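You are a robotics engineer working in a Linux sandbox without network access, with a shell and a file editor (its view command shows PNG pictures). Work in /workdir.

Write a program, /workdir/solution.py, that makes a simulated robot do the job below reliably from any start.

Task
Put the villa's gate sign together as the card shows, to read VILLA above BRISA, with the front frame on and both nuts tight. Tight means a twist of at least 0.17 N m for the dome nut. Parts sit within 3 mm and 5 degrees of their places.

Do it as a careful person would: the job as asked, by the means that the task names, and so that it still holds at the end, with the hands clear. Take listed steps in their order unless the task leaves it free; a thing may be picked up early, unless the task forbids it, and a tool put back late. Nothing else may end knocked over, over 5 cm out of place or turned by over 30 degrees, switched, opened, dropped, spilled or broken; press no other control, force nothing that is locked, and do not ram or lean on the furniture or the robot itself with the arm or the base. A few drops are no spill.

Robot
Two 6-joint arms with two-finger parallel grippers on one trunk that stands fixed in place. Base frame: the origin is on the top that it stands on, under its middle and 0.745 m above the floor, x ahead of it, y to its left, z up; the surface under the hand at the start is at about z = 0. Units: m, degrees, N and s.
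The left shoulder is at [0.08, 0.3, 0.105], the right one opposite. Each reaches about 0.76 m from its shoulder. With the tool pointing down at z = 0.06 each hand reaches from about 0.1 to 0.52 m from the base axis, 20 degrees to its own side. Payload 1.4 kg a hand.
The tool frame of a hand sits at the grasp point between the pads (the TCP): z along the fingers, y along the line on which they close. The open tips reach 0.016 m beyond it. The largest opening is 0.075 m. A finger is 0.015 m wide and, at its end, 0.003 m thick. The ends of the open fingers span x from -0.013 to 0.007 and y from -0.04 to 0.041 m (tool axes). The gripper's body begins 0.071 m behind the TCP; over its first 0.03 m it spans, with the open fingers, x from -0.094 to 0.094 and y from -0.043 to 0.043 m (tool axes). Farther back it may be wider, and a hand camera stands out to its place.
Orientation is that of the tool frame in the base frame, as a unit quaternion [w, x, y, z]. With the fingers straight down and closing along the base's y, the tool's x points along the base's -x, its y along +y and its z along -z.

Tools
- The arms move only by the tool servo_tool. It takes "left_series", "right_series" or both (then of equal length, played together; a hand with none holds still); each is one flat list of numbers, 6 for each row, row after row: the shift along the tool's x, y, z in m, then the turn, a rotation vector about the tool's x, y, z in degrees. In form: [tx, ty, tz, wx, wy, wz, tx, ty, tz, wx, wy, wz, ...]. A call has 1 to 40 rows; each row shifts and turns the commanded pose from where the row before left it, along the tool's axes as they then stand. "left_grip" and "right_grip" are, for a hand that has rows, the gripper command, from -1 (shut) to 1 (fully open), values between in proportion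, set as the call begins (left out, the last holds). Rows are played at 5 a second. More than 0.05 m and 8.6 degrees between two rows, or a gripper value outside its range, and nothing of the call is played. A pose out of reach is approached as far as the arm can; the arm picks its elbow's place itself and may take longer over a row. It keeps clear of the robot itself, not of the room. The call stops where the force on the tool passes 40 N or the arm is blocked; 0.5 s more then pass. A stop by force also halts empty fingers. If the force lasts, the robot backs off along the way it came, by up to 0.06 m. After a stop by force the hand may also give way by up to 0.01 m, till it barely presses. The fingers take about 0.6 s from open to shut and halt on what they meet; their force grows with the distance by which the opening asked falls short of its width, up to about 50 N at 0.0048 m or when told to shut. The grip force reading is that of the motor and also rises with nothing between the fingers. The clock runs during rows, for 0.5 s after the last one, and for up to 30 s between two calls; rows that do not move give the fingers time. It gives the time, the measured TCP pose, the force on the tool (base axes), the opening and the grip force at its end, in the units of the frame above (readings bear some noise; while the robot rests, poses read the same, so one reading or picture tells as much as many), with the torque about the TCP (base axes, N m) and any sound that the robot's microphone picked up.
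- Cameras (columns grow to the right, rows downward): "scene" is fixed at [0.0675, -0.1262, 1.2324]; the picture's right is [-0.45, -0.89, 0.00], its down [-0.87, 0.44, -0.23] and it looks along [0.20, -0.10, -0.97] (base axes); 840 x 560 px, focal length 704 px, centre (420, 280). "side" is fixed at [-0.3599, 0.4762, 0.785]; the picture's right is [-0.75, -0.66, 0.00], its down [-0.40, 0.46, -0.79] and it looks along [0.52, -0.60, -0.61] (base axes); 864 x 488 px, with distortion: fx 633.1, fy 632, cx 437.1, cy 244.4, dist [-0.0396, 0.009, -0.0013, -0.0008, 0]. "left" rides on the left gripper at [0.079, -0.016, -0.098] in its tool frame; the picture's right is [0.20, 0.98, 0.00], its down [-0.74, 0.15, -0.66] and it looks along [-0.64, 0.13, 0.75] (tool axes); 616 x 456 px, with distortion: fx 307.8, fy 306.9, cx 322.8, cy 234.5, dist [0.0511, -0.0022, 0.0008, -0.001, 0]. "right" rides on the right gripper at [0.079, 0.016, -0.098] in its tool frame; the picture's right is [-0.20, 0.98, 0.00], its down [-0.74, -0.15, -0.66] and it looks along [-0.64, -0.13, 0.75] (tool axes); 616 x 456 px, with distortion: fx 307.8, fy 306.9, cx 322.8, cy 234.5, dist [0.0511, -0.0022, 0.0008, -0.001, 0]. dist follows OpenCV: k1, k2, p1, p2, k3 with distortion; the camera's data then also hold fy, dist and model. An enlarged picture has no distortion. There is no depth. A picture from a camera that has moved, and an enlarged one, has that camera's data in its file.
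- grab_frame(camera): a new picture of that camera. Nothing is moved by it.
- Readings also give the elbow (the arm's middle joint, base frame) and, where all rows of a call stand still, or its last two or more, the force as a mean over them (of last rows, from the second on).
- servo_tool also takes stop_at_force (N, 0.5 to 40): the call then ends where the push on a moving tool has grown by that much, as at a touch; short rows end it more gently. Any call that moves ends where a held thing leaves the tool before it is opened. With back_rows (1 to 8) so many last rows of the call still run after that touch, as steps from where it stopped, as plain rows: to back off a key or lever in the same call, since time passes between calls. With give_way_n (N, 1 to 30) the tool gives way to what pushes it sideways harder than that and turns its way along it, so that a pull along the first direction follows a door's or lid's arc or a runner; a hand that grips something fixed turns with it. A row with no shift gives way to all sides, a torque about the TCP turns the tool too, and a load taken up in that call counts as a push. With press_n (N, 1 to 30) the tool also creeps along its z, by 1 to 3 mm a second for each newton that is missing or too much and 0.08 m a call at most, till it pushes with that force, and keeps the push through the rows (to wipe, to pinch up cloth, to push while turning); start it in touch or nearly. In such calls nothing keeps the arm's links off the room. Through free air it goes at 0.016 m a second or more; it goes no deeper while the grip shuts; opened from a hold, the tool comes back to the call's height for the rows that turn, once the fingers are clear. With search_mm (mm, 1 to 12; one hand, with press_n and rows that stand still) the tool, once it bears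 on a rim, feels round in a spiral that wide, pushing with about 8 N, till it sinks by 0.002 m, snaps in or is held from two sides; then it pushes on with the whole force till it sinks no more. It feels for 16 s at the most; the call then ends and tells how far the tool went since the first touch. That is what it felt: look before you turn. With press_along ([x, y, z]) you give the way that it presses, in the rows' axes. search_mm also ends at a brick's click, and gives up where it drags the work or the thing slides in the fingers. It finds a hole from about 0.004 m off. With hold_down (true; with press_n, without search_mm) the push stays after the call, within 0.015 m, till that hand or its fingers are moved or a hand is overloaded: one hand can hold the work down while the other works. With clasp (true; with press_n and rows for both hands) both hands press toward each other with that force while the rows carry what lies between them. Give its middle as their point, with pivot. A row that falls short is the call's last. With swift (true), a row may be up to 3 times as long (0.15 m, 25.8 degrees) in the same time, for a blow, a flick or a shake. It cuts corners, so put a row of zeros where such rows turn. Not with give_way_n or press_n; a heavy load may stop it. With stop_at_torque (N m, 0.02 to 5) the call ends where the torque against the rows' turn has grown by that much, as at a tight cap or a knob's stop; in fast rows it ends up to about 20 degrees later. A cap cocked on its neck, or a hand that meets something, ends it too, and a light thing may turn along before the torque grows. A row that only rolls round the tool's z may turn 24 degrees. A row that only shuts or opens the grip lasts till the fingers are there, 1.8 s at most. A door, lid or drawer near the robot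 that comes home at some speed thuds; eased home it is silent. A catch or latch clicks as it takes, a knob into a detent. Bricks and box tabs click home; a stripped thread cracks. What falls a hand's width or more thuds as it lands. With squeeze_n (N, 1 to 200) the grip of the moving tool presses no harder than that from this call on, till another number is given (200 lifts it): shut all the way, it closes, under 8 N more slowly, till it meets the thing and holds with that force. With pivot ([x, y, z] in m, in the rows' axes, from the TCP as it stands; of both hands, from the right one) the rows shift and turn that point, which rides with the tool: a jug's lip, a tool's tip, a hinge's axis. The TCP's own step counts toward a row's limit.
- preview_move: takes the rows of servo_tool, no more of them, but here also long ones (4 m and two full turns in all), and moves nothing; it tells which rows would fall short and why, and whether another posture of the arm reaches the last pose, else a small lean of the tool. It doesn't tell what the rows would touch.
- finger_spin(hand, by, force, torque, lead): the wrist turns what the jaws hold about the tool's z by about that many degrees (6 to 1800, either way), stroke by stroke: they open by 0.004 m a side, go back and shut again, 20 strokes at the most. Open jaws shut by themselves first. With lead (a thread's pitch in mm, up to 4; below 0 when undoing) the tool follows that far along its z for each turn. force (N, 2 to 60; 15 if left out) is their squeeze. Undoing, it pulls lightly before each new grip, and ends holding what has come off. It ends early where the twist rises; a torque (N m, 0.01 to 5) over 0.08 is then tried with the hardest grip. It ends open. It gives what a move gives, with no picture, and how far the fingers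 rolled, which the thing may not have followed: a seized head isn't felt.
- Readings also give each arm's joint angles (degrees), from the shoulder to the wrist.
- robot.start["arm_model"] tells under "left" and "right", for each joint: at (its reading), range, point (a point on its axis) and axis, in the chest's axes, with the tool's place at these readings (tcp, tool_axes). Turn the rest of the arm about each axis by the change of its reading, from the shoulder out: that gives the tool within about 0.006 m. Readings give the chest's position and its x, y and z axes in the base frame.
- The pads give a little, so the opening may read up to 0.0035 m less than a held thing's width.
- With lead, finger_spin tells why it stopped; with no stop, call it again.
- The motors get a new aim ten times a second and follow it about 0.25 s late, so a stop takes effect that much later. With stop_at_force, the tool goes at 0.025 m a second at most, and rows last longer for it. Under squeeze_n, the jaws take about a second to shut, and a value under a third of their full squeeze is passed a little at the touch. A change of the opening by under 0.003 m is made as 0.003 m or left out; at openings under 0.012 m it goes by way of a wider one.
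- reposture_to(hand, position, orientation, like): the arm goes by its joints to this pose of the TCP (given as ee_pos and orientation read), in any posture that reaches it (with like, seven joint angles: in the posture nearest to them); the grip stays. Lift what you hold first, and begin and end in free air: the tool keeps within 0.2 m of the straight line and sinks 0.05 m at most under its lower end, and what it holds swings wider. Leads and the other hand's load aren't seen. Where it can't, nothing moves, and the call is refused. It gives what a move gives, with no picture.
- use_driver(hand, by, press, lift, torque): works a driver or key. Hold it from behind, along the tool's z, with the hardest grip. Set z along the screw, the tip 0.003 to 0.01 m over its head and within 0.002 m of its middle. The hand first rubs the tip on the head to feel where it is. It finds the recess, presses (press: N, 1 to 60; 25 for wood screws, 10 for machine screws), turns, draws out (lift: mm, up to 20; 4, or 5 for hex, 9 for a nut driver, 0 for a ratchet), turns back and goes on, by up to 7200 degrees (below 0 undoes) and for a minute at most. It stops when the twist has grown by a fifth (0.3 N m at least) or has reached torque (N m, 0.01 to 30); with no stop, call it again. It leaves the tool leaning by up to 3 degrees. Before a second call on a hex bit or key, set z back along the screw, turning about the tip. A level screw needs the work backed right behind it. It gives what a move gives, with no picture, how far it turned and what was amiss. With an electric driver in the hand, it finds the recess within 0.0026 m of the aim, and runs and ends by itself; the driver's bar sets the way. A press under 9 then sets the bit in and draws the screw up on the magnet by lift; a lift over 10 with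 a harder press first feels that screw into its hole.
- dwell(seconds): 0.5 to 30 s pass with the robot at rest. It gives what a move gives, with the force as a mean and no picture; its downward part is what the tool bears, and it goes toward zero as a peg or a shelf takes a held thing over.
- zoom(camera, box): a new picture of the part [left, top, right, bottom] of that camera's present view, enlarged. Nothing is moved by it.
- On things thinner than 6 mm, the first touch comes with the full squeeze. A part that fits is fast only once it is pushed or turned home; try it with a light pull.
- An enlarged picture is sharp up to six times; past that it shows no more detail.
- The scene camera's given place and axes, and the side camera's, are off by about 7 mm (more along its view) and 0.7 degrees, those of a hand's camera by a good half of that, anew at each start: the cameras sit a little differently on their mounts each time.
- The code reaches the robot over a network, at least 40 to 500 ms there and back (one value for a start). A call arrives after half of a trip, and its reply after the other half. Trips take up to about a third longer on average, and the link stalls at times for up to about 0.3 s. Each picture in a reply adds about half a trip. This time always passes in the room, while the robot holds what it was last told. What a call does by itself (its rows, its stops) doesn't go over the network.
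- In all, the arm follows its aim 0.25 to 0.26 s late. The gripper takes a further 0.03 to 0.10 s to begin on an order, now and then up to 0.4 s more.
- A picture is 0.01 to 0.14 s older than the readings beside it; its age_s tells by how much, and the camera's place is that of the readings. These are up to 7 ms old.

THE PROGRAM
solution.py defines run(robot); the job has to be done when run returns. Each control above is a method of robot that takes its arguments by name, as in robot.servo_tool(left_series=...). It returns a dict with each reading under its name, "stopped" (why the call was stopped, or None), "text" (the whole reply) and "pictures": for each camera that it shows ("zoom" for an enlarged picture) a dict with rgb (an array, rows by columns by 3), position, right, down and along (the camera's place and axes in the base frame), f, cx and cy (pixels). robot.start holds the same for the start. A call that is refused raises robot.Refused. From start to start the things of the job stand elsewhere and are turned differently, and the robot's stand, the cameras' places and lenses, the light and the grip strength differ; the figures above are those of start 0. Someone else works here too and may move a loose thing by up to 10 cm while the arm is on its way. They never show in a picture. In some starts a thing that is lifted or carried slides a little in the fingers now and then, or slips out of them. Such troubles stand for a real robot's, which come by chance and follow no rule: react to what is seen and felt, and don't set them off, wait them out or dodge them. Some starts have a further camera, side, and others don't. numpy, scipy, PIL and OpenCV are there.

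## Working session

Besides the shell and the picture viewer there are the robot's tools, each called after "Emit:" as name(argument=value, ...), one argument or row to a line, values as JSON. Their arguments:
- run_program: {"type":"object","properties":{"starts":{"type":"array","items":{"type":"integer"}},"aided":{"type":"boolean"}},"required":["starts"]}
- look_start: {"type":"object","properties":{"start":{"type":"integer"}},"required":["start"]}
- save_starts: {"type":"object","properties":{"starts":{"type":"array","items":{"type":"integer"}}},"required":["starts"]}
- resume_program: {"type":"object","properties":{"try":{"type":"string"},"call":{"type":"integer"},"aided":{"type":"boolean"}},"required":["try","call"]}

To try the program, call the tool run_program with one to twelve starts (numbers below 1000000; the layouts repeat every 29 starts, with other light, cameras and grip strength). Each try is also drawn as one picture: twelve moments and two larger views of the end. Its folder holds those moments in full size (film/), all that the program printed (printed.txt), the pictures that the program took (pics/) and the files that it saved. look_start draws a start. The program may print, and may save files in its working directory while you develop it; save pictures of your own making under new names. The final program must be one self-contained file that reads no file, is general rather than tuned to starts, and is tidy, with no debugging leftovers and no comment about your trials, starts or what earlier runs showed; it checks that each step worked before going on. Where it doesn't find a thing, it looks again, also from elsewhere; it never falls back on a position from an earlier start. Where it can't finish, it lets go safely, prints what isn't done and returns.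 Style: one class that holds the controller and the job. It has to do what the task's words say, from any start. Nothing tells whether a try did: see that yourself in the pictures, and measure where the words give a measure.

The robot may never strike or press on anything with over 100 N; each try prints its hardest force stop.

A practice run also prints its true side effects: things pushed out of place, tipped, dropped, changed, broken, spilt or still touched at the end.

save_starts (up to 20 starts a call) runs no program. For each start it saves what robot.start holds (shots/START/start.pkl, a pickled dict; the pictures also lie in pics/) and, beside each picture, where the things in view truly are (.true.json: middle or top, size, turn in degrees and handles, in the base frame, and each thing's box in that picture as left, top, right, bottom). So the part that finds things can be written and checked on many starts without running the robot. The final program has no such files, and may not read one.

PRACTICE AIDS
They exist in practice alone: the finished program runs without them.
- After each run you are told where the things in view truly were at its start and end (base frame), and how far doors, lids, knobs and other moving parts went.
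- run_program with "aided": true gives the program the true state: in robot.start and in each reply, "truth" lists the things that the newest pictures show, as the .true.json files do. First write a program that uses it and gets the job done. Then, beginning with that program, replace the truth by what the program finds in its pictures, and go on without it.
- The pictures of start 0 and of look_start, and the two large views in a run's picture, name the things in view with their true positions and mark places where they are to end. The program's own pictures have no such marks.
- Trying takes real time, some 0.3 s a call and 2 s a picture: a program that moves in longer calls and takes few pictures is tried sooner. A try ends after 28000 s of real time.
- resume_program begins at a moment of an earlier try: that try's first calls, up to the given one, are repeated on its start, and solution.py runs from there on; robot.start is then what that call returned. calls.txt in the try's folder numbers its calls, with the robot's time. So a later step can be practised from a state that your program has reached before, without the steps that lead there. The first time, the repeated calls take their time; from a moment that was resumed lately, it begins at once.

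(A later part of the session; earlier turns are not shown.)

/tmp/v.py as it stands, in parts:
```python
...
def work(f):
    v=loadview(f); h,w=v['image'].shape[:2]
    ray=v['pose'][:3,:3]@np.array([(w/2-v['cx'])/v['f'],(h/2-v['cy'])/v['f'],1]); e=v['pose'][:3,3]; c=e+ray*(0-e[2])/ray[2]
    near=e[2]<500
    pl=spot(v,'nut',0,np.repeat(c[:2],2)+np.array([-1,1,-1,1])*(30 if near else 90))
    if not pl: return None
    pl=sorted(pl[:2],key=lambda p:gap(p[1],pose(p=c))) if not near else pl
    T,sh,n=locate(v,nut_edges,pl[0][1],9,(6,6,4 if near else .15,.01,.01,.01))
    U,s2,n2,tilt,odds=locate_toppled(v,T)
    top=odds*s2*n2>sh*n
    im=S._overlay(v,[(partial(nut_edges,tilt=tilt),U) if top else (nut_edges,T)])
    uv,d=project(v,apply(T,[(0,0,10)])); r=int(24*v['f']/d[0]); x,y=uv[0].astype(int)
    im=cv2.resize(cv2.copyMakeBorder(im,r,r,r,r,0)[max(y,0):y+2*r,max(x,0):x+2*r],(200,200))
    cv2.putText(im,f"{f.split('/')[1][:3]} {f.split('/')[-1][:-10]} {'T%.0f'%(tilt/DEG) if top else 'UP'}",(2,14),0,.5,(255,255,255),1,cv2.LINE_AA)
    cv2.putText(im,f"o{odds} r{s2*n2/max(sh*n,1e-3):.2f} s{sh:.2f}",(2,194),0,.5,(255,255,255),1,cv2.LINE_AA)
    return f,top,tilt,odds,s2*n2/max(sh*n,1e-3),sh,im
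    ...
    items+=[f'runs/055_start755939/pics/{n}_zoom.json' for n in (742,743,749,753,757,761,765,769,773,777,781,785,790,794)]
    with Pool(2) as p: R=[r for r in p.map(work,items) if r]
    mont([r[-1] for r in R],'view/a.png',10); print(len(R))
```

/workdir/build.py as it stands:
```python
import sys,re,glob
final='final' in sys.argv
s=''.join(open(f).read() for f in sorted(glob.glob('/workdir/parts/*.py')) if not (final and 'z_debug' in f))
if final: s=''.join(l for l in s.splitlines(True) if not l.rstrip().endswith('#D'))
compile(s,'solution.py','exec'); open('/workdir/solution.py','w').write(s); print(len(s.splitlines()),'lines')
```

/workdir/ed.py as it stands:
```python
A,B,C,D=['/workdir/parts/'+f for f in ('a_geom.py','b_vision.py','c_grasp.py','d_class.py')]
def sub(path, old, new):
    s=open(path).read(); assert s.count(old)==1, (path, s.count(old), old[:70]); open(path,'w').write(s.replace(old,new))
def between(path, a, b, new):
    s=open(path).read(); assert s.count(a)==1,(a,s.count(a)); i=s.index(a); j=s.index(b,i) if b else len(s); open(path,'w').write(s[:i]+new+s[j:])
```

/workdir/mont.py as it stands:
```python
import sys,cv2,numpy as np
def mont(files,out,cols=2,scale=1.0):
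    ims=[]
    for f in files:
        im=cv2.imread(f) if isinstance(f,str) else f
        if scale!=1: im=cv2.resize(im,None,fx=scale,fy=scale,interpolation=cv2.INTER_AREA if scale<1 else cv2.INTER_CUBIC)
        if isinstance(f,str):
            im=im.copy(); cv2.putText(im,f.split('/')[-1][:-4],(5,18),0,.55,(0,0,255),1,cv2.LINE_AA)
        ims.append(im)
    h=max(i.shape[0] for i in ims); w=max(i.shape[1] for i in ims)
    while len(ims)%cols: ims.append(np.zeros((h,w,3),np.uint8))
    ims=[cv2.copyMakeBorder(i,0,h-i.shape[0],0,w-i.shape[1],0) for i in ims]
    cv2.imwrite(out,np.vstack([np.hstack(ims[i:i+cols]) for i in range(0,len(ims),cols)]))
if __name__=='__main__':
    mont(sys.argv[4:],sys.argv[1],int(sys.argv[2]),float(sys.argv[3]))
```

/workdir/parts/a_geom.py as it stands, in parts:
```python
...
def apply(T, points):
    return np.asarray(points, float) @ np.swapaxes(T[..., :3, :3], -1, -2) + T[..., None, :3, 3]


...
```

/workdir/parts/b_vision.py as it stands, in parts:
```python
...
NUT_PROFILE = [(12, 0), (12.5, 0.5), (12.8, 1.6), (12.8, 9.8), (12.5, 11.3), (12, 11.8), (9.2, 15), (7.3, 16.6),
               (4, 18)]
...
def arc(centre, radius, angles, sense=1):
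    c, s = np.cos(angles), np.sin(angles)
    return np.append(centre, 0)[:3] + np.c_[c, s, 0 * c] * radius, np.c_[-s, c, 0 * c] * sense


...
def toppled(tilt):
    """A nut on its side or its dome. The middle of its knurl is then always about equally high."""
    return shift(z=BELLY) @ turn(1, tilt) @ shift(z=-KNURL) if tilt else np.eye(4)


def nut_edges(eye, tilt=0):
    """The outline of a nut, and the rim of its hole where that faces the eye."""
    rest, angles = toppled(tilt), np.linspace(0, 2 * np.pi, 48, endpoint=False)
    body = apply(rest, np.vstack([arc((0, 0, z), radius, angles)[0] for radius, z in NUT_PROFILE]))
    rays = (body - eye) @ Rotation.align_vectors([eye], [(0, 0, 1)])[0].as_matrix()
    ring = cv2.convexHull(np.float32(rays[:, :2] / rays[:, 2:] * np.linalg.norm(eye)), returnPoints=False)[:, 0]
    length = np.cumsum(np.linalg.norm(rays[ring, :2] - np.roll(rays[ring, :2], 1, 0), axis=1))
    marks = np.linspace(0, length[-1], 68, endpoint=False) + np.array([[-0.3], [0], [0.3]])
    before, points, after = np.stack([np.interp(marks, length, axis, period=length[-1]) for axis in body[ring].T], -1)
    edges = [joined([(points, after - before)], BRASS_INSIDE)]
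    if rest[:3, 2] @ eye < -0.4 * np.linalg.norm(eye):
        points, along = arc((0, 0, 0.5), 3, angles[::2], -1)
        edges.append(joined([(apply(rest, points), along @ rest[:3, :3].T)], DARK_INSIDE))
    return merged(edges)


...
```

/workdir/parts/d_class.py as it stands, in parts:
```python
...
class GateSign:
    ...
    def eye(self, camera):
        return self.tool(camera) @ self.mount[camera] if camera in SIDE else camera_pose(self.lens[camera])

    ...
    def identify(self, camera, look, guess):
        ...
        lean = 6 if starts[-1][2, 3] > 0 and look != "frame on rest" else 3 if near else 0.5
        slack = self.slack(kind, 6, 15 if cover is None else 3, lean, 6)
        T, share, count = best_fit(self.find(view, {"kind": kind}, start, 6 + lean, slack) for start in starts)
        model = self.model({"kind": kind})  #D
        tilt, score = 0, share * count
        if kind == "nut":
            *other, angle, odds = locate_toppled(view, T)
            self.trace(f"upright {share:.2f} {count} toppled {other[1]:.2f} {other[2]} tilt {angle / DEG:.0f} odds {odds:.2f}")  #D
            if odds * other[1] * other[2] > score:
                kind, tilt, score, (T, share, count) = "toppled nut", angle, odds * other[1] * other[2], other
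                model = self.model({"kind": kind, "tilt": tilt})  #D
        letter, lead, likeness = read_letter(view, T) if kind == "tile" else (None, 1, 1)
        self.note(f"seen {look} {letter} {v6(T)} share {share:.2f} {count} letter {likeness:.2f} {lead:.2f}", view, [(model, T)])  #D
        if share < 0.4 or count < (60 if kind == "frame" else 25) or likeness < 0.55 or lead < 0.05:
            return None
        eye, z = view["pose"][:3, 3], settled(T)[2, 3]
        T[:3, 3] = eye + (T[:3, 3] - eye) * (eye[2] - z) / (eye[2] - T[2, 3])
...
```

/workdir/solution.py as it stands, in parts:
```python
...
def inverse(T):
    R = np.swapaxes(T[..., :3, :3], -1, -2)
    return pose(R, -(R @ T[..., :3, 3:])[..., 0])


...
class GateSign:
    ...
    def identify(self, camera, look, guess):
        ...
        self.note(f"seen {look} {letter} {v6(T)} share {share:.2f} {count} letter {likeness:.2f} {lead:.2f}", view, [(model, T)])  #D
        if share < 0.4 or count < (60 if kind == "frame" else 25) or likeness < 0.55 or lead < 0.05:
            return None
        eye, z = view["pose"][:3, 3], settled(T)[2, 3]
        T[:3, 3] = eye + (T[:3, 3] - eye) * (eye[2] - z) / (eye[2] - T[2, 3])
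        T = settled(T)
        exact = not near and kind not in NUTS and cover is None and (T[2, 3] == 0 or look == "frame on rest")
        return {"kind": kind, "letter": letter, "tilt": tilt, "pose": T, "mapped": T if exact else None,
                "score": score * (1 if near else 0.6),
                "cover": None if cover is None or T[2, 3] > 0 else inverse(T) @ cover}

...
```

```bash
cd /workdir; cat > /tmp/e.py <<'E'
from ed import *
sub(B,'''    """The outline of a nut, and the rim of its hole where that faces the eye."""
    rest, angles = toppled(tilt), np.linspace(0, 2 * np.pi, 48, endpoint=False)
    body = apply(rest, np.vstack([arc((0, 0, z), radius, angles)[0] for radius, z in NUT_PROFILE]))
''','''    """The outline of a nut, and the rim of its hole where that faces the eye. End on, its grooves make it slimmer."""
    rest, angles = toppled(tilt), np.linspace(0, 2 * np.pi, 48, endpoint=False)
    facing = rest[:3, 2] @ eye / np.linalg.norm(eye)
    widest = max(NUT_PROFILE)[0] - 0.7 * facing ** 24
    body = apply(rest, np.vstack([arc((0, 0, z), min(radius, widest), angles)[0] for radius, z in NUT_PROFILE]))
''')
sub(B,'''    if rest[:3, 2] @ eye < -0.4 * np.linalg.norm(eye):''','''    if facing < -0.4:''')
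sub(D,'''            if odds * other[1] * other[2] > score:''','''            if odds * other[1] * other[2] > max(score, 20):''')
E
export PYTHONPATH=.:$PYTHONPATH; python3 /tmp/e.py; python3 build.py; sed -i 's/top=odds\*s2\*n2>sh\*n/top=odds*s2*n2>max(sh*n,20)/' /tmp/v.py; sed -i "s#    with Pool(2) as p#    items+=[zooms('056_start157574')[n] for n in (21,22,476,477,481,485,612,632)]\n    with Pool(2) as p#" /tmp/v.py; OMP_NUM_THREADS=1 OPENBLAS_NUM_THREADS=1 timeout 560 python3 /tmp/v.py
```

```text
1931 lines
74
```

View /workdir/view/a.png

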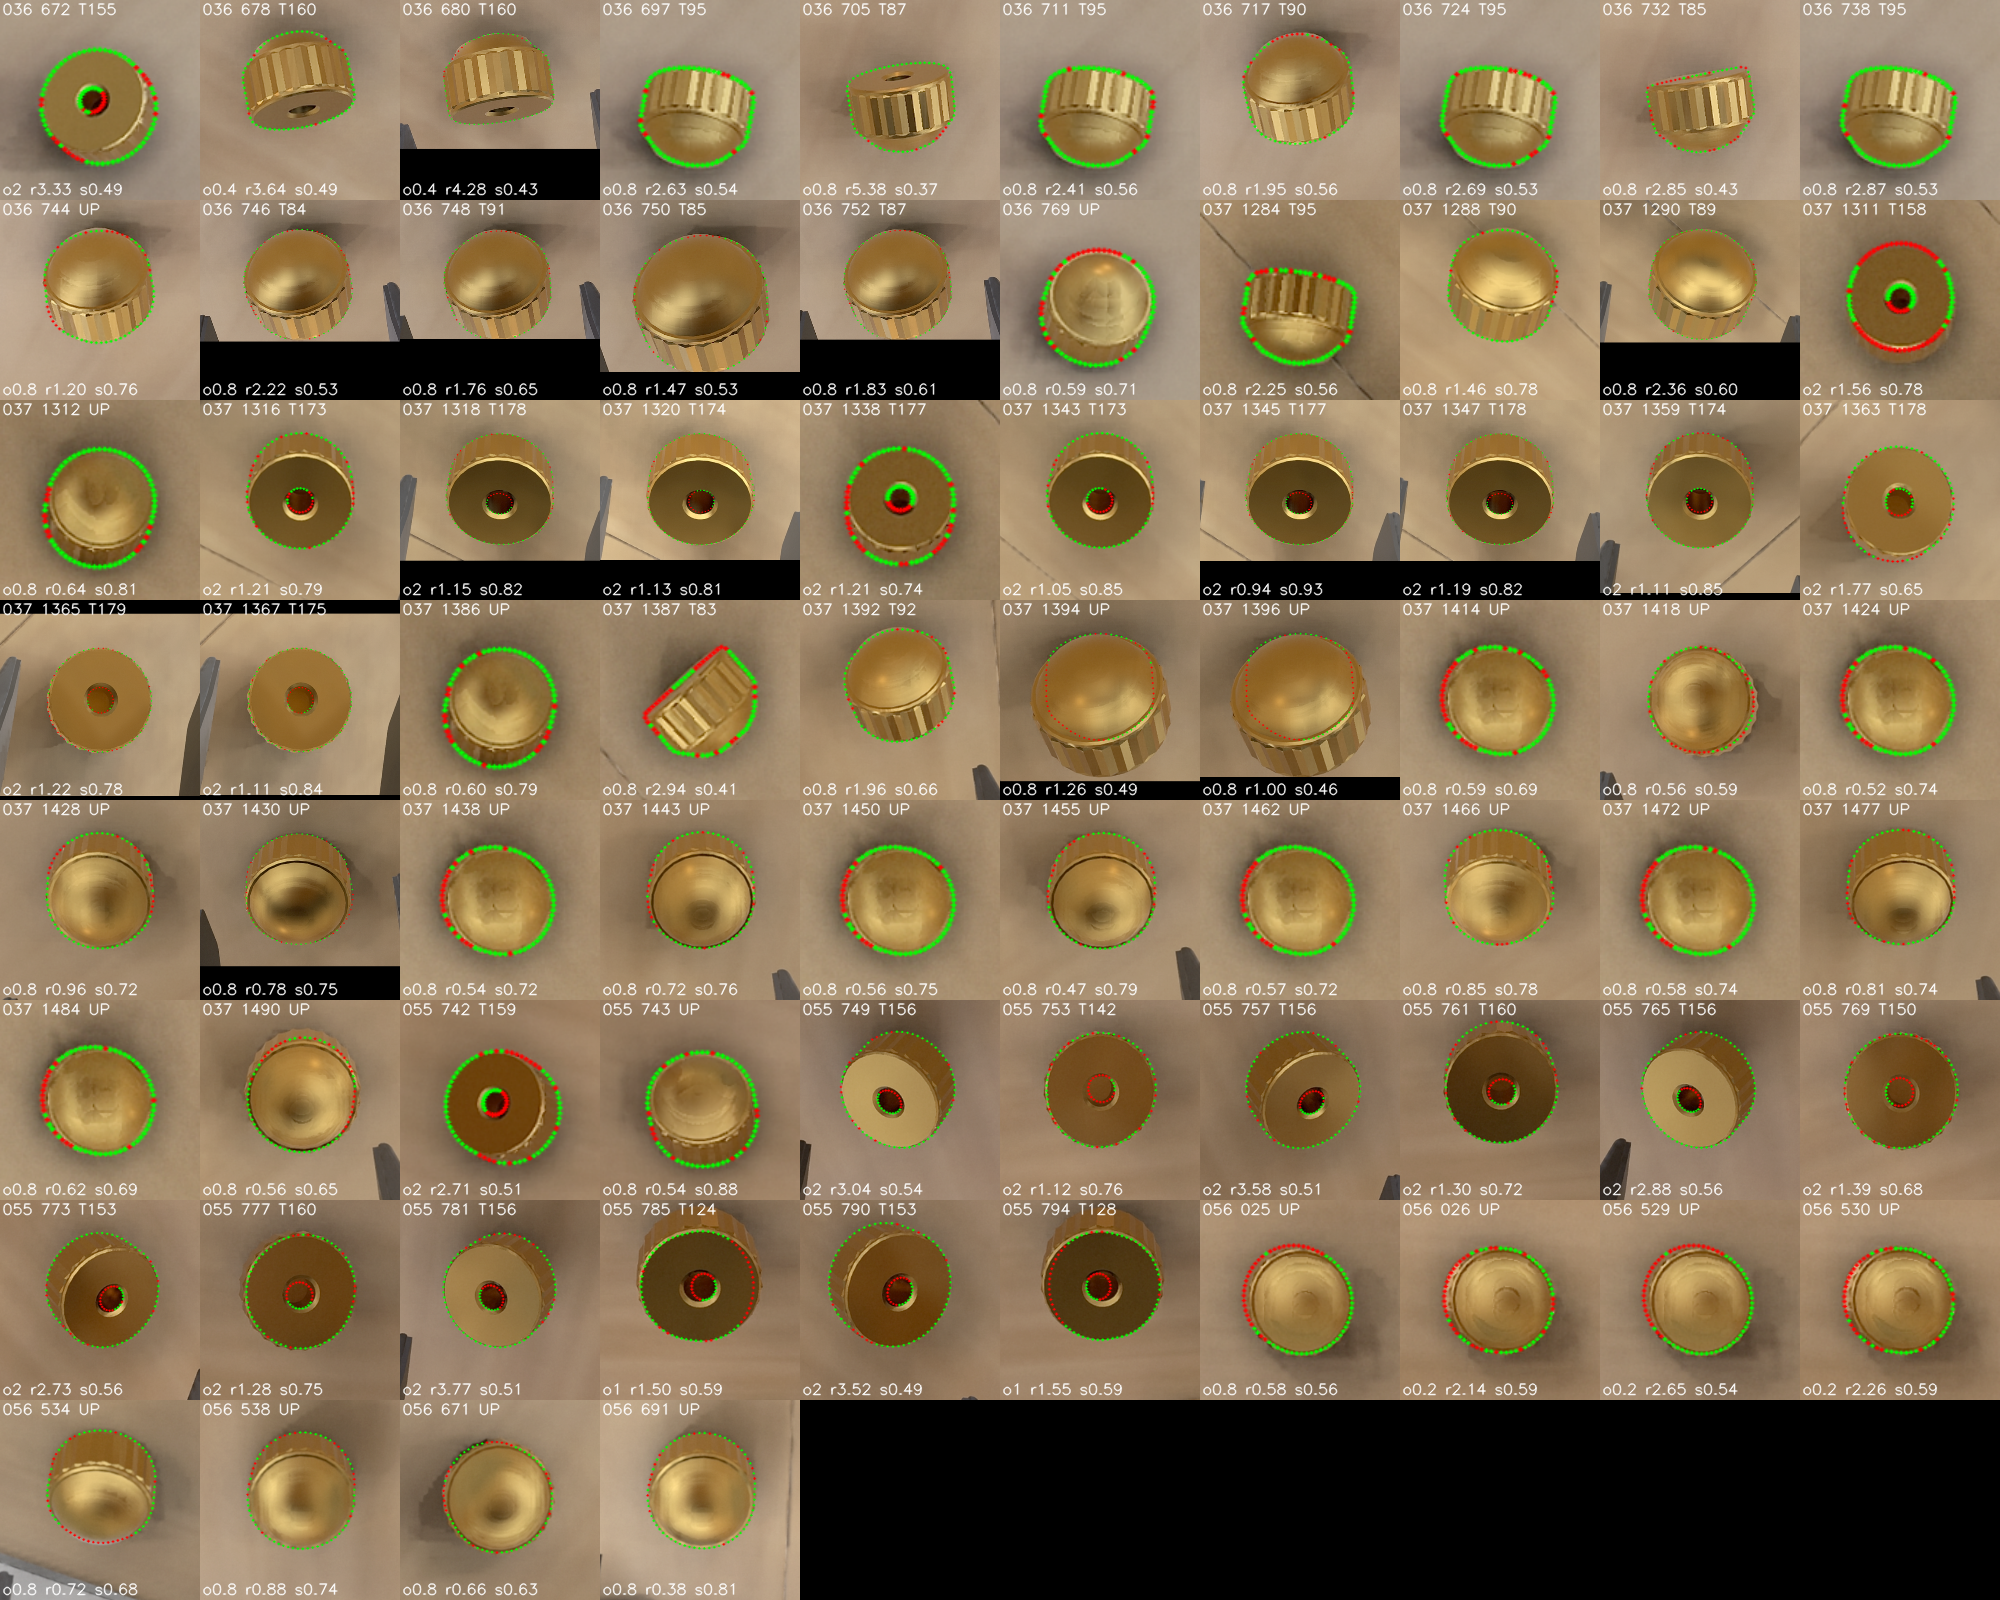

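```bash
cd /workdir; cat > /tmp/e.py <<'E'
from ed import *
sub(D,'''                "score": score * (1 if near else 0.6),
                "cover": None if cover is None or T[2, 3] > 0 else inverse(T) @ cover}''','''                "score": score, "cover": None if cover is None or T[2, 3] > 0 else inverse(T) @ cover}''')
E
export PYTHONPATH=.:$PYTHONPATH; python3 /tmp/e.py; rm -f resume.txt; python3 build.py final; python3 -c "import solution"; awk 'length>120' solution.py | wc -l; python3 -m pyflakes solution.py 2>&1 | head; grep -n "#D\|trace\|note(" solution.py | head; cp solution.py keep/v11_final.py; cp -r parts keep/parts_v11; diff keep/v10_final.py solution.py; df -h /workdir | tail -1
```

```text
1836 lines
0
python3.13: No module named pyflakes
271c271
<     """The outline of a nut, and the rim of its hole where that faces the eye."""
---
>     """The outline of a nut, and the rim of its hole where that faces the eye. End on, its grooves make it slimmer."""
273c273,275
<     body = apply(rest, np.vstack([arc((0, 0, z), radius, angles)[0] for radius, z in NUT_PROFILE]))
---
>     facing = rest[:3, 2] @ eye / np.linalg.norm(eye)
>     widest = max(NUT_PROFILE)[0] - 0.7 * facing ** 24
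>     body = apply(rest, np.vstack([arc((0, 0, z), min(radius, widest), angles)[0] for radius, z in NUT_PROFILE]))
280c282
<     if rest[:3, 2] @ eye < -0.4 * np.linalg.norm(eye):
---
>     if facing < -0.4:
516,517c518,519
< def locate_toppled(view, guess):
<     """The best fit of a nut that is not upright, as locate gives it, with its tilt and how dark its hole is.
---
> def toppled_odds(view, T):
>     """How much a fit of a nut that is not upright counts against an upright one that suits the outline as well.
519c521
<     An outline can suit two tilts. Lying on the side is then taken to be the likelier one.
---
>     A face that is turned to the camera has to show the sharp rim of its hole.
520a523,535
>     ray = (T - view["pose"])[:3, 3]
>     if T[2, 2] > 0.35:
>         return 0
>     if T[:3, 2] @ ray < 0.4 * np.linalg.norm(ray):
>         return 0.8 if T[2, 2] > -0.25 else 0.4
>     face = plane_grid(-7, 7, -7, 7, 0.4)
>     contrast, radii = np.hypot(*np.gradient(colours(view, apply(T, face))[..., 0])), np.linalg.norm(face, axis=-1)
>     rim = contrast[np.abs(radii - 2.9) < 1.1].mean() / (contrast[radii > 5].mean() + 0.005)
>     return 2 if rim > 4.5 else 1 if rim > 2.8 else 0.2
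> 
> 
> def locate_toppled(view, guess):
>     """The best fit of a nut that is not upright, as locate gives it, with its tilt and its odds."""
523,526c538
<     T, share, count = max(fits, key=lambda result: result[1] * result[2] * (1.3 if abs(result[0][2, 2]) < 0.15 else 1))
<     face = plane_grid(-7, 7, -7, 7, 1)
<     light, radii = colours(view, apply(T, face))[..., 0], np.linalg.norm(face, axis=-1)
<     tilt, yaw = np.arccos(T[2, 2]), np.arctan2(T[1, 2], T[0, 2])
---
>     T, share, count, odds = max([(*fit, toppled_odds(view, fit[0])) for fit in fits], key=lambda fit: np.prod(fit[1:]))
528c540
<     return flat(x, y, yaw, z - BELLY), share, count, tilt, np.median(light[radii > 4.5]) - np.median(light[radii < 2.2])
---
>     return flat(x, y, np.arctan2(T[1, 2], T[0, 2]), z - BELLY), share, count, np.arccos(T[2, 2]), odds
1051c1063
<         tilt = 0
---
>         tilt, score = 0, share * count
1053,1056c1065,1067
<             *other, angle, hole = locate_toppled(view, T)
<             odds = 0.7 if hole > 0.5 else 1.25 if angle < 105 * DEG else 2.5
<             if angle > 70 * DEG and other[1] * other[2] > odds * share * count:
<                 kind, tilt, (T, share, count) = "toppled nut", angle, other
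---
>             *other, angle, odds = locate_toppled(view, T)
>             if odds * other[1] * other[2] > max(score, 20):
>                 kind, tilt, score, (T, share, count) = "toppled nut", angle, odds * other[1] * other[2], other
1065c1076
<                 "cover": None if cover is None or T[2, 3] > 0 else inverse(T) @ cover}
---
>                 "score": score, "cover": None if cover is None or T[2, 3] > 0 else inverse(T) @ cover}
1337c1348
<         """Takes a part up, unless a close look shows a nut to lie otherwise than was thought, or the frame to be on."""
---
>         """Takes a part up, unless a better look shows a nut to lie otherwise than was thought, or the frame on."""
1343c1354
<         if seen and abs(seen["tilt"] - part["tilt"]) > 20 * DEG:
---
>         if seen and seen["score"] > part["score"] and abs(seen["tilt"] - part["tilt"]) > 20 * DEG:
1358c1369
<         part.update(hand=hand, width=self.opening(hand), grasp=grasp, hold=inverse(grasp["tool"]))
---
>         part.update(hand=hand, width=self.opening(hand), grasp=grasp, hold=inverse(grasp["tool"]), score=0)
1806c1817
<         while self.undone() and idle < 60:
---
>         while self.undone() and idle < 100:
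/dev/vda        252G   14G   69G  17% /
```

Emit:
run_program(
  starts=[36961,230945,767042,236643,189491,860924,190102,306805,329933,220909,544321,864458],
)

```text
start 36961: the program ran to its end; ended at 1641 s after 755 calls; force stops 0; side effects: none; picture: runs/057_start36961/film.png
truly, at the start (base frame, m): letter tile middle [0.331, -0.378, 0.005], turned 52.0 degrees; letter tile middle [0.224, 0.16, 0.005], turned -95.0 degrees; letter tile middle [0.221, -0.417, 0.005], turned -128.0 degrees; letter tile middle [0.08, 0.137, 0.005], turned -26.0 degrees; letter tile middle [0.137, -0.065, 0.005], turned -160.0 degrees; letter tile middle [0.235, 0.37, 0.005], turned 149.0 degrees; letter tile middle [0.493, -0.04, 0.005], turned 65.0 degrees; letter tile middle [0.156, -0.231, 0.005], turned 127.0 degrees; letter tile middle [0.31, 0.156, 0.005], turned -131.0 degrees; letter tile middle [0.388, 0.349, 0.005], turned -138.0 degrees; front frame middle [0.518, -0.352, 0.017], turned -101.0 degrees; dome nut middle [0.383, 0.103, 0.009], turned -158.0 degrees; dome nut middle [0.435, 0.265, 0.009], turned -134.0 degrees; clay flower pot middle [0.435, 0.45, 0.043], turned -90.0 degrees; frame rest middle [0.518, -0.352, 0.007], turned -101.0 degrees; sign back middle [0.334, -0.05, 0.013], turned -90.0 degrees
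truly, at the end (base frame, m): letter tile middle [0.352, 0.011, 0.008], turned -90.0 degrees; letter tile middle [0.286, -0.051, 0.008], turned -90.0 degrees; letter tile middle [0.353, -0.049, 0.008], turned -90.0 degrees; letter tile middle [0.353, -0.079, 0.008], turned -90.0 degrees; letter tile middle [0.286, -0.111, 0.008], turned -90.0 degrees; letter tile middle [0.285, 0.011, 0.008], turned -90.0 degrees; letter tile middle [0.285, -0.021, 0.008], turned -90.0 degrees; letter tile middle [0.353, -0.019, 0.008], turned -90.0 degrees; letter tile middle [0.286, -0.081, 0.008], turned -90.0 degrees; letter tile middle [0.353, -0.11, 0.008], turned -90.0 degrees; front frame middle [0.319, -0.05, 0.015], turned 90.0 degrees; dome nut middle [0.319, 0.05, 0.027], turned 7.0 degrees; dome nut middle [0.319, -0.15, 0.027], turned -48.0 degrees
Setback: the right arm was stopped: stopped in row 10 (right hand): the held thing left the tool; the commanded pose is now the measured one
The sign is together and both nuts are tight.

start 230945: the program ran to its end; ended at 1306 s after 684 calls; force stops 0; side effects: none; picture: runs/057_start230945/film.png
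truly, at the start (base frame, m): letter tile middle [0.3, -0.13, 0.005], turned 50.0 degrees; letter tile middle [0.212, 0.251, 0.005], turned -142.0 degrees; letter tile middle [0.234, -0.229, 0.005], turned -90.0 degrees; letter tile middle [0.511, 0.273, 0.005], turned -135.0 degrees; letter tile middle [0.408, -0.103, 0.005], turned -96.0 degrees; letter tile middle [0.492, 0.426, 0.005], turned 14.0 degrees; letter tile middle [0.383, -0.351, 0.005], turned -19.0 degrees; letter tile middle [0.157, -0.159, 0.005], turned 109.0 degrees; letter tile middle [0.257, 0.484, 0.005], turned -122.0 degrees; letter tile middle [0.279, 0.418, 0.005], turned -86.0 degrees; front frame middle [0.566, -0.22, 0.017], turned -88.0 degrees; dome nut middle [0.374, 0.279, 0.009], turned -57.0 degrees; dome nut middle [0.43, 0.273, 0.009], turned 98.0 degrees; clay flower pot middle [0.405, -0.47, 0.038], turned -90.0 degrees; frame rest middle [0.566, -0.22, 0.007], turned -88.0 degrees; clay flower pot middle [0.435, 0.55, 0.043], turned -90.0 degrees
truly, at the end (base frame, m): letter tile middle [0.354, 0.112, 0.008], turned -90.0 degrees; letter tile middle [0.353, 0.079, 0.008], turned -90.0 degrees; letter tile middle [0.354, 0.019, 0.008], turned -90.0 degrees; letter tile middle [0.353, 0.049, 0.008], turned -90.0 degrees; letter tile middle [0.287, -0.011, 0.008], turned -90.0 degrees; letter tile middle [0.286, 0.111, 0.008], turned -90.0 degrees; letter tile middle [0.286, 0.079, 0.008], turned -90.0 degrees; letter tile middle [0.286, 0.049, 0.008], turned -90.0 degrees; letter tile middle [0.287, 0.019, 0.008], turned -90.0 degrees; letter tile middle [0.353, -0.011, 0.008], turned -90.0 degrees; front frame middle [0.32, 0.051, 0.015], turned -90.0 degrees;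 dome nut middle [0.32, 0.15, 0.027], turned -96.0 degrees; dome nut middle [0.32, -0.05, 0.027], turned -132.0 degrees
The sign is together and both nuts are tight.

start 767042: the program ran to its end; ended at 1296 s after 689 calls; force stops 0; side effects: none; picture: runs/057_start767042/film.png
truly, at the start (base frame, m): letter tile middle [0.321, -0.043, 0.005], turned 17.0 degrees; letter tile middle [0.26, 0.497, 0.005], turned -89.0 degrees; letter tile middle [0.23, -0.202, 0.005], turned -32.0 degrees; letter tile middle [0.126, 0.223, 0.005], turned -173.0 degrees; letter tile middle [0.51, 0.032, 0.005], turned 176.0 degrees; letter tile middle [0.445, 0.4, 0.005], turned 97.0 degrees; letter tile middle [0.175, 0.016, 0.005], turned 51.0 degrees; letter tile middle [0.41, -0.149, 0.005], turned -2.0 degrees; letter tile middle [0.388, 0.49, 0.005], turned -32.0 degrees; letter tile middle [0.105, 0.489, 0.005], turned 6.0 degrees; front frame middle [0.54, -0.148, 0.017], turned -81.0 degrees; dome nut middle [0.47, 0.254, 0.009], turned 89.0 degrees; dome nut middle [0.326, 0.331, 0.009], turned -124.0 degrees; clay flower pot middle [0.405, -0.37, 0.038], turned -90.0 degrees; sign back middle [0.334, 0.15, 0.013], turned -90.0 degrees; sign card middle [0.609, 0.31, 0.133], turned -93.0 degrees
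truly, at the end (base frame, m): letter tile middle [0.354, 0.211, 0.008], turned -91.0 degrees; letter tile middle [0.354, 0.181, 0.008], turned -91.0 degrees; letter tile middle [0.354, 0.15, 0.008], turned -90.0 degrees; letter tile middle [0.353, 0.12, 0.008], turned -90.0 degrees; letter tile middle [0.353, 0.089, 0.008], turned -90.0 degrees; letter tile middle [0.286, 0.211, 0.008], turned -90.0 degrees; letter tile middle [0.286, 0.179, 0.008], turned -90.0 degrees; letter tile middle [0.286, 0.149, 0.008], turned -90.0 degrees; letter tile middle [0.286, 0.119, 0.008], turned -90.0 degrees; letter tile middle [0.285, 0.089, 0.008], turned -90.0 degrees; front frame middle [0.32, 0.151, 0.015], turned -91.0 degrees; dome nut middle [0.319, 0.05, 0.027], turned -98.0 degrees; dome nut middle [0.32, 0.25, 0.027], turned -159.0 degrees
Setback: the tile is not where it was
The sign is together and both nuts are tight.

start 236643: the program ran to its end; ended at 1263 s after 618 calls; force stops 0; side effects: none; picture: runs/057_start236643/film.png
truly, at the start (base frame, m): letter tile middle [0.083, -0.485, 0.005], turned -17.0 degrees; letter tile middle [0.481, -0.325, 0.005], turned -143.0 degrees; letter tile middle [0.502, -0.174, 0.005], turned -131.0 degrees; letter tile middle [0.286, -0.054, 0.005], turned 39.0 degrees; letter tile middle [0.206, -0.66, 0.005], turned 19.0 degrees; letter tile middle [0.422, 0.099, 0.005], turned 88.0 degrees; letter tile middle [0.567, -0.355, 0.005], turned -145.0 degrees; letter tile middle [0.321, -0.557, 0.005], turned -102.0 degrees; letter tile middle [0.215, 0.049, 0.005], turned 80.0 degrees; letter tile middle [0.093, -0.114, 0.005], turned 85.0 degrees; front frame middle [0.485, -0.56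, 0.017], turned -82.0 degrees; dome nut middle [0.392, -0.094, 0.009], turned 104.0 degrees; dome nut middle [0.3, 0.019, 0.009], turned -61.0 degrees; clay flower pot middle [0.435, 0.25, 0.043], turned -90.0 degrees; sign back middle [0.334, -0.25, 0.013], turned -90.0 degrees; frame rest middle [0.485, -0.56, 0.007], turned -82.0 degrees
truly, at the end (base frame, m): letter tile middle [0.353, -0.19, 0.008], turned -90.0 degrees; letter tile middle [0.286, -0.25, 0.008], turned -90.0 degrees; letter tile middle [0.352, -0.251, 0.008], turned -90.0 degrees; letter tile middle [0.352, -0.281, 0.008], turned -90.0 degrees; letter tile middle [0.352, -0.312, 0.008], turned -90.0 degrees; letter tile middle [0.286, -0.19, 0.008], turned -89.0 degrees; letter tile middle [0.286, -0.22, 0.008], turned -90.0 degrees; letter tile middle [0.352, -0.221, 0.008], turned -90.0 degrees; letter tile middle [0.285, -0.28, 0.008], turned -90.0 degrees; letter tile middle [0.285, -0.311, 0.008], turned -91.0 degrees; front frame middle [0.319, -0.251, 0.015], turned 89.0 degrees; dome nut middle [0.318, -0.35, 0.027], turned -138.0 degrees; dome nut middle [0.319, -0.15, 0.027], turned 89.0 degrees
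The sign is together and both nuts are tight.

start 189491: the program ran to its end; ended at 1405 s after 707 calls; force stops 0; side effects: none; picture: runs/057_start189491/film.png
truly, at the start (base frame, m): letter tile middle [0.279, -0.27, 0.005], turned -21.0 degrees; letter tile middle [0.336, 0.254, 0.005], turned 39.0 degrees; letter tile middle [0.191, -0.119, 0.005], turned -79.0 degrees; letter tile middle [0.171, -0.022, 0.005], turned -65.0 degrees; letter tile middle [0.533, -0.054, 0.005], turned -157.0 degrees; letter tile middle [0.192, 0.443, 0.005], turned 46.0 degrees; letter tile middle [0.049, -0.13, 0.005], turned -22.0 degrees; letter tile middle [0.22, -0.362, 0.005], turned 22.0 degrees; letter tile middle [0.527, 0.399, 0.005], turned 101.0 degrees; letter tile middle [0.531, 0.15, 0.005], turned 25.0 degrees; front frame middle [0.462, -0.269, 0.017], turned -80.0 degrees; dome nut middle [0.469, 0.118, 0.009], turned 0.0 degrees; dome nut middle [0.436, 0.3, 0.009], turned -45.0 degrees; frame rest middle [0.462, -0.269, 0.007], turned -80.0 degrees; clay flower pot middle [0.405, -0.47, 0.038], turned -90.0 degrees; clay flower pot middle [0.435, 0.55, 0.043], turned -90.0 degrees
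truly, at the end (base frame, m): letter tile middle [0.353, 0.109, 0.008], turned -90.0 degrees; letter tile middle [0.352, 0.079, 0.008], turned -90.0 degrees; letter tile middle [0.352, 0.049, 0.008], turned -90.0 degrees; letter tile middle [0.353, 0.019, 0.008], turned -90.0 degrees; letter tile middle [0.286, -0.01, 0.008], turned -90.0 degrees; letter tile middle [0.286, 0.111, 0.008], turned -90.0 degrees; letter tile middle [0.286, 0.081, 0.008], turned -90.0 degrees; letter tile middle [0.285, 0.051, 0.008], turned -90.0 degrees; letter tile middle [0.285, 0.021, 0.008], turned -90.0 degrees; letter tile middle [0.353, -0.011, 0.008], turned -90.0 degrees; front frame middle [0.319, 0.05, 0.015], turned 90.0 degrees; dome nut middle [0.319, -0.05, 0.027], turned 123.0 degrees; dome nut middle [0.319, 0.15, 0.027], turned -86.0 degrees
Setback: the tile is not where it was
The sign is together and both nuts are tight.

start 860924: the program ran to its end; ended at 1716 s after 862 calls; force stops 0; side effects: none; picture: runs/057_start860924/film.png
truly, at the start (base frame, m): letter tile middle [0.284, -0.377, 0.005], turned 85.0 degrees; letter tile middle [0.145, 0.046, 0.005], turned 43.0 degrees; letter tile middle [0.308, -0.28, 0.005], turned -81.0 degrees; letter tile middle [0.519, -0.044, 0.005], turned -146.0 degrees; letter tile middle [0.151, -0.255, 0.005], turned -38.0 degrees; letter tile middle [0.513, 0.158, 0.005], turned -112.0 degrees; letter tile middle [0.513, -0.181, 0.005], turned 179.0 degrees; letter tile middle [0.144, -0.065, 0.005], turned 68.0 degrees; letter tile middle [0.265, 0.242, 0.005], turned 70.0 degrees; letter tile middle [0.202, 0.167, 0.005], turned -29.0 degrees; front frame middle [0.462, -0.354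, 0.017], turned -74.0 degrees; dome nut middle [0.361, 0.155, 0.009], turned 15.0 degrees; dome nut middle [0.333, 0.25, 0.009], turned -128.0 degrees; frame rest middle [0.462, -0.354, 0.007], turned -74.0 degrees; clay flower pot middle [0.435, 0.45, 0.043], turned -90.0 degrees; sign back middle [0.334, -0.05, 0.013], turned -90.0 degrees
truly, at the end (base frame, m): letter tile middle [0.354, 0.011, 0.008], turned -90.0 degrees; letter tile middle [0.286, -0.049, 0.008], turned -90.0 degrees; letter tile middle [0.353, -0.049, 0.008], turned -91.0 degrees; letter tile middle [0.353, -0.079, 0.008], turned -91.0 degrees; letter tile middle [0.353, -0.111, 0.008], turned -90.0 degrees; letter tile middle [0.286, 0.011, 0.008], turned -90.0 degrees; letter tile middle [0.287, -0.019, 0.008], turned -90.0 degrees; letter tile middle [0.354, -0.019, 0.008], turned -90.0 degrees; letter tile middle [0.286, -0.079, 0.008], turned -90.0 degrees; letter tile middle [0.286, -0.109, 0.008], turned -90.0 degrees; front frame middle [0.32, -0.05, 0.015], turned -90.0 degrees; dome nut middle [0.32, 0.05, 0.027], turned 167.0 degrees; dome nut middle [0.319, -0.15, 0.027], turned 104.0 degrees
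Setback: the tile is not where it was
Setback: the left arm was stopped: stopped in row 10 (left hand): the held thing left the tool; the commanded pose is now the measured one
Setback: the left arm was stopped: stopped in row 10 (left hand): the held thing left the tool; the commanded pose is now the measured one
Setback: the toppled nut is not where it was
Setback: the toppled nut is not where it was
The sign is together and both nuts are tight.

start 190102: the program ran to its end; ended at 1351 s after 762 calls; force stops 0; side effects: none; picture: runs/057_start190102/film.png
truly, at the start (base frame, m): letter tile middle [0.154, -0.104, 0.005], turned -131.0 degrees; letter tile middle [0.284, 0.124, 0.005], turned -10.0 degrees; letter tile middle [0.317, -0.289, 0.005], turned -10.0 degrees; letter tile middle [0.367, 0.315, 0.005], turned 128.0 degrees; letter tile middle [0.324, -0.385, 0.005], turned -62.0 degrees; letter tile middle [0.183, 0.058, 0.005], turned -127.0 degrees; letter tile middle [0.193, -0.493, 0.005], turned 55.0 degrees; letter tile middle [0.175, -0.251, 0.005], turned 25.0 degrees; letter tile middle [0.46, 0.278, 0.005], turned -29.0 degrees; letter tile middle [0.246, 0.209, 0.005], turned -144.0 degrees; front frame middle [0.519, -0.265, 0.017], turned -88.0 degrees; dome nut middle [0.454, 0.044, 0.009], turned 21.0 degrees; dome nut middle [0.4, 0.189, 0.009], turned -95.0 degrees; frame rest middle [0.519, -0.265, 0.007], turned -88.0 degrees; clay flower pot middle [0.435, 0.45, 0.043], turned -90.0 degrees; sign back middle [0.334, -0.05, 0.013], turned -90.0 degrees
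truly, at the end (base frame, m): letter tile middle [0.353, 0.01, 0.008], turned -90.0 degrees; letter tile middle [0.286, -0.049, 0.008], turned -90.0 degrees; letter tile middle [0.354, -0.05, 0.008], turned -90.0 degrees; letter tile middle [0.353, -0.08, 0.008], turned -90.0 degrees; letter tile middle [0.353, -0.111, 0.008], turned -90.0 degrees; letter tile middle [0.287, 0.011, 0.008], turned -90.0 degrees; letter tile middle [0.287, -0.019, 0.008], turned -90.0 degrees; letter tile middle [0.354, -0.02, 0.008], turned -90.0 degrees; letter tile middle [0.286, -0.079, 0.008], turned -90.0 degrees; letter tile middle [0.286, -0.109, 0.008], turned -90.0 degrees; front frame middle [0.32, -0.05, 0.015], turned -90.0 degrees; dome nut middle [0.32, -0.15, 0.027], turned 139.0 degrees; dome nut middle [0.32, 0.05, 0.027], turned 59.0 degrees
Setback: the tile is not where it was
The sign is together and both nuts are tight.

start 306805: the program ran to its end; ended at 1466 s after 760 calls; force stops 0; side effects: none; picture: runs/057_start306805/film.png
truly, at the start (base frame, m): letter tile middle [0.38, -0.15, 0.005], turned 92.0 degrees; letter tile middle [0.271, 0.38, 0.005], turned -95.0 degrees; letter tile middle [0.444, -0.047, 0.005], turned 69.0 degrees; letter tile middle [0.365, -0.048, 0.005], turned -91.0 degrees; letter tile middle [0.079, -0.018, 0.005], turned 176.0 degrees; letter tile middle [0.005, 0.106, 0.005], turned -157.0 degrees; letter tile middle [0.462, -0.122, 0.005], turned -66.0 degrees; letter tile middle [0.153, -0.347, 0.005], turned -145.0 degrees; letter tile middle [0.432, 0.093, 0.005], turned 40.0 degrees; letter tile middle [0.274, 0.293, 0.005], turned 159.0 degrees; front frame middle [0.384, -0.299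, 0.017], turned -83.0 degrees; dome nut middle [0.396, 0.024, 0.009], turned -61.0 degrees; dome nut middle [0.342, 0.196, 0.009], turned 116.0 degrees; frame rest middle [0.384, -0.299, 0.007], turned -83.0 degrees; clay flower pot middle [0.335, 0.5, 0.043], turned -90.0 degrees; clay flower pot middle [0.305, -0.52, 0.038], turned -90.0 degrees
truly, at the end (base frame, m): letter tile middle [0.253, 0.061, 0.008], turned -90.0 degrees; letter tile middle [0.253, 0.031, 0.008], turned -90.0 degrees; letter tile middle [0.254, -0.029, 0.008], turned -90.0 degrees; letter tile middle [0.253, 0.001, 0.008], turned -90.0 degrees; letter tile middle [0.186, -0.061, 0.008], turned -90.0 degrees; letter tile middle [0.186, 0.06, 0.008], turned -89.0 degrees; letter tile middle [0.186, 0.029, 0.008], turned -90.0 degrees; letter tile middle [0.186, -0.001, 0.008], turned -90.0 degrees; letter tile middle [0.186, -0.031, 0.008], turned -90.0 degrees; letter tile middle [0.253, -0.061, 0.008], turned -90.0 degrees; front frame middle [0.22, -0.001, 0.015], turned -90.0 degrees; dome nut middle [0.22, -0.1, 0.027], turned -70.0 degrees; dome nut middle [0.22, 0.1, 0.027], turned -86.0 degrees
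The sign is together and both nuts are tight.

start 329933: the program ran to its end; ended at 1186 s after 629 calls; force stops 0; side effects: none; picture: runs/057_start329933/film.png
truly, at the start (base frame, m): letter tile middle [0.096, -0.519, 0.005], turned -89.0 degrees; letter tile middle [0.446, 0.086, 0.005], turned -62.0 degrees; letter tile middle [0.12, -0.642, 0.005], turned -82.0 degrees; letter tile middle [0.318, 0.033, 0.005], turned -40.0 degrees; letter tile middle [0.184, -0.385, 0.005], turned -114.0 degrees; letter tile middle [0.182, -0.077, 0.005], turned 146.0 degrees; letter tile middle [0.482, -0.333, 0.005], turned -128.0 degrees; letter tile middle [0.33, -0.512, 0.005], turned 163.0 degrees; letter tile middle [0.086, 0.0, 0.005], turned 173.0 degrees; letter tile middle [0.45, -0.004, 0.005], turned 9.0 degrees; front frame middle [0.514, -0.538, 0.017], turned -94.0 degrees; dome nut middle [0.49, -0.136, 0.009], turned 3.0 degrees; dome nut middle [0.539, -0.016, 0.009], turned -134.0 degrees; clay flower pot middle [0.435, 0.25, 0.043], turned -90.0 degrees; sign back middle [0.334, -0.25, 0.013], turned -90.0 degrees; frame rest middle [0.514, -0.538, 0.007], turned -94.0 degrees
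truly, at the end (base frame, m): letter tile middle [0.353, -0.189, 0.008], turned -90.0 degrees; letter tile middle [0.287, -0.249, 0.008], turned -90.0 degrees; letter tile middle [0.354, -0.249, 0.008], turned -90.0 degrees; letter tile middle [0.354, -0.279, 0.008], turned -90.0 degrees; letter tile middle [0.287, -0.31, 0.008], turned -90.0 degrees; letter tile middle [0.287, -0.189, 0.008], turned -90.0 degrees; letter tile middle [0.287, -0.219, 0.008], turned -90.0 degrees; letter tile middle [0.353, -0.219, 0.008], turned -90.0 degrees; letter tile middle [0.287, -0.279, 0.008], turned -90.0 degrees; letter tile middle [0.354, -0.311, 0.008], turned -90.0 degrees; front frame middle [0.321, -0.25, 0.015], turned 90.0 degrees; dome nut middle [0.32, -0.35, 0.027], turned -58.0 degrees; dome nut middle [0.32, -0.15, 0.027], turned -94.0 degrees
Setback: the frame has slid in the fingers
Setback: the right arm was stopped: stopped in row 6 (right hand): the held thing left the tool; the commanded pose is now the measured one
The sign is together and both nuts are tight.

start 220909: the program ran to its end; ended at 1412 s after 660 calls; force stops 0; side effects: none; picture: runs/057_start220909/film.png
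truly, at the start (base frame, m): letter tile middle [0.29, -0.178, 0.005], turned 57.0 degrees; letter tile middle [0.385, 0.497, 0.005], turned -63.0 degrees; letter tile middle [0.351, -0.258, 0.005], turned -6.0 degrees; letter tile middle [0.313, 0.6, 0.005], turned 170.0 degrees; letter tile middle [0.214, 0.049, 0.005], turned 7.0 degrees; letter tile middle [0.05, 0.433, 0.005], turned 36.0 degrees; letter tile middle [0.331, -0.06, 0.005], turned 156.0 degrees; letter tile middle [0.169, -0.078, 0.005], turned -154.0 degrees; letter tile middle [0.499, 0.199, 0.005], turned -179.0 degrees; letter tile middle [0.122, 0.541, 0.005], turned 148.0 degrees; front frame middle [0.527, -0.156, 0.017], turned -88.0 degrees; dome nut middle [0.414, 0.422, 0.009], turned -125.0 degrees; dome nut middle [0.399, 0.301, 0.009], turned 87.0 degrees; clay flower pot middle [0.405, -0.37, 0.038], turned -90.0 degrees; sign back middle [0.334, 0.15, 0.013], turned -90.0 degrees; frame rest middle [0.527, -0.156, 0.007], turned -88.0 degrees
truly, at the end (base frame, m): letter tile middle [0.353, 0.21, 0.008], turned -90.0 degrees; letter tile middle [0.286, 0.149, 0.008], turned -90.0 degrees; letter tile middle [0.353, 0.149, 0.008], turned -90.0 degrees; letter tile middle [0.353, 0.119, 0.008], turned -90.0 degrees; letter tile middle [0.353, 0.089, 0.008], turned -90.0 degrees; letter tile middle [0.286, 0.21, 0.008], turned -90.0 degrees; letter tile middle [0.285, 0.179, 0.008], turned -90.0 degrees; letter tile middle [0.352, 0.179, 0.008], turned -90.0 degrees; letter tile middle [0.285, 0.119, 0.008], turned -90.0 degrees; letter tile middle [0.285, 0.089, 0.008], turned -90.0 degrees; front frame middle [0.319, 0.15, 0.015], turned 90.0 degrees; dome nut middle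 [0.319, 0.05, 0.027], turned -21.0 degrees; dome nut middle [0.319, 0.25, 0.027], turned -111.0 degrees
Setback: the tile has slid in the fingers
The sign is together and both nuts are tight.

start 544321: the program ran to its end; ended at 1398 s after 670 calls; force stops 0; side effects: none; picture: runs/057_start544321/film.png
truly, at the start (base frame, m): letter tile middle [0.327, -0.06, 0.005], turned 153.0 degrees; letter tile middle [0.157, 0.291, 0.005], turned -175.0 degrees; letter tile middle [0.265, -0.142, 0.005], turned 1.0 degrees; letter tile middle [0.277, 0.485, 0.005], turned -10.0 degrees; letter tile middle [0.222, -0.045, 0.005], turned -104.0 degrees; letter tile middle [0.385, 0.51, 0.005], turned 53.0 degrees; letter tile middle [0.102, 0.115, 0.005], turned -132.0 degrees; letter tile middle [0.151, 0.198, 0.005], turned -118.0 degrees; letter tile middle [0.488, 0.35, 0.005], turned 97.0 degrees; letter tile middle [0.079, 0.491, 0.005], turned 129.0 degrees; front frame middle [0.482, -0.057, 0.017], turned -79.0 degrees; dome nut middle [0.495, 0.264, 0.009], turned -40.0 degrees; dome nut middle [0.45, 0.411, 0.009], turned -106.0 degrees; clay flower pot middle [0.405, -0.27, 0.038], turned -90.0 degrees; sign back middle [0.334, 0.25, 0.013], turned -90.0 degrees; frame rest middle [0.482, -0.057, 0.007], turned -79.0 degrees
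truly, at the end (base frame, m): letter tile middle [0.354, 0.31, 0.008], turned -90.0 degrees; letter tile middle [0.286, 0.249, 0.008], turned -90.0 degrees; letter tile middle [0.353, 0.249, 0.008], turned -90.0 degrees; letter tile middle [0.353, 0.219, 0.008], turned -90.0 degrees; letter tile middle [0.353, 0.189, 0.008], turned -90.0 degrees; letter tile middle [0.286, 0.311, 0.008], turned -90.0 degrees; letter tile middle [0.286, 0.279, 0.008], turned -90.0 degrees; letter tile middle [0.353, 0.279, 0.008], turned -90.0 degrees; letter tile middle [0.286, 0.219, 0.008], turned -90.0 degrees; letter tile middle [0.286, 0.189, 0.008], turned -90.0 degrees; front frame middle [0.32, 0.25, 0.015], turned 90.0 degrees; dome nut middle [0.319, 0.15, 0.027], turned 120.0 degrees; dome nut middle [0.32, 0.35, 0.027], turned 70.0 degrees
The sign is together and both nuts are tight.

start 864458: the program ran to its end; ended at 1137 s after 618 calls; force stops 0; side effects: none; picture: runs/057_start864458/film.png
truly, at the start (base frame, m): letter tile middle [0.149, -0.478, 0.005], turned -57.0 degrees; letter tile middle [0.198, -0.219, 0.005], turned -26.0 degrees; letter tile middle [0.538, -0.23, 0.005], turned 132.0 degrees; letter tile middle [0.095, -0.016, 0.005], turned 137.0 degrees; letter tile middle [0.332, -0.418, 0.005], turned 178.0 degrees; letter tile middle [0.245, 0.106, 0.005], turned 32.0 degrees; letter tile middle [0.187, -0.402, 0.005], turned -56.0 degrees; letter tile middle [0.313, -0.339, 0.005], turned 64.0 degrees; letter tile middle [0.415, 0.133, 0.005], turned -66.0 degrees; letter tile middle [0.402, 0.021, 0.005], turned -37.0 degrees; front frame middle [0.511, -0.405, 0.017], turned -91.0 degrees; dome nut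 middle [0.524, -0.089, 0.009], turned 174.0 degrees; dome nut middle [0.339, 0.017, 0.009], turned 143.0 degrees; clay flower pot middle [0.435, 0.35, 0.043], turned -90.0 degrees; frame rest middle [0.511, -0.405, 0.007], turned -91.0 degrees; sign back middle [0.334, -0.15, 0.013], turned -90.0 degrees
truly, at the end (base frame, m): letter tile middle [0.354, -0.09, 0.008], turned -90.0 degrees; letter tile middle [0.354, -0.121, 0.008], turned -90.0 degrees; letter tile middle [0.353, -0.181, 0.008], turned -90.0 degrees; letter tile middle [0.353, -0.151, 0.008], turned -90.0 degrees; letter tile middle [0.286, -0.211, 0.008], turned -90.0 degrees; letter tile middle [0.286, -0.089, 0.008], turned -91.0 degrees; letter tile middle [0.287, -0.121, 0.008], turned -90.0 degrees; letter tile middle [0.287, -0.151, 0.008], turned -90.0 degrees; letter tile middle [0.286, -0.181, 0.008], turned -90.0 degrees; letter tile middle [0.353, -0.211, 0.008], turned -90.0 degrees; front frame middle [0.32, -0.15, 0.015], turned -91.0 degrees; dome nut middle [0.32, -0.05, 0.027], turned 32.0 degrees; dome nut middle [0.319, -0.25, 0.027], turned 85.0 degrees
Setback: the right arm was stopped: stopped in row 13 (right hand): the held thing left the tool; the commanded pose is now the measured one
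The sign is together and both nuts are tight.
```

```bash
cd /workdir; python3 -c "
import cv2; im=cv2.imread('runs/057_start860924/film.png'); print(im.shape)"; tail -8 runs/057_start860924/printed.txt
```

```text
(1000, 1280, 3)
Setback: the tile is not where it was
Setback: the left arm was stopped: stopped in row 10 (left hand): the held thing left the tool; the commanded pose is now the measured one
Setback: the left arm was stopped: stopped in row 10 (left hand): the held thing left the tool; the commanded pose is now the measured one
Setback: the toppled nut is not where it was
Setback: the toppled nut is not where it was
The sign is together and both nuts are tight.
```

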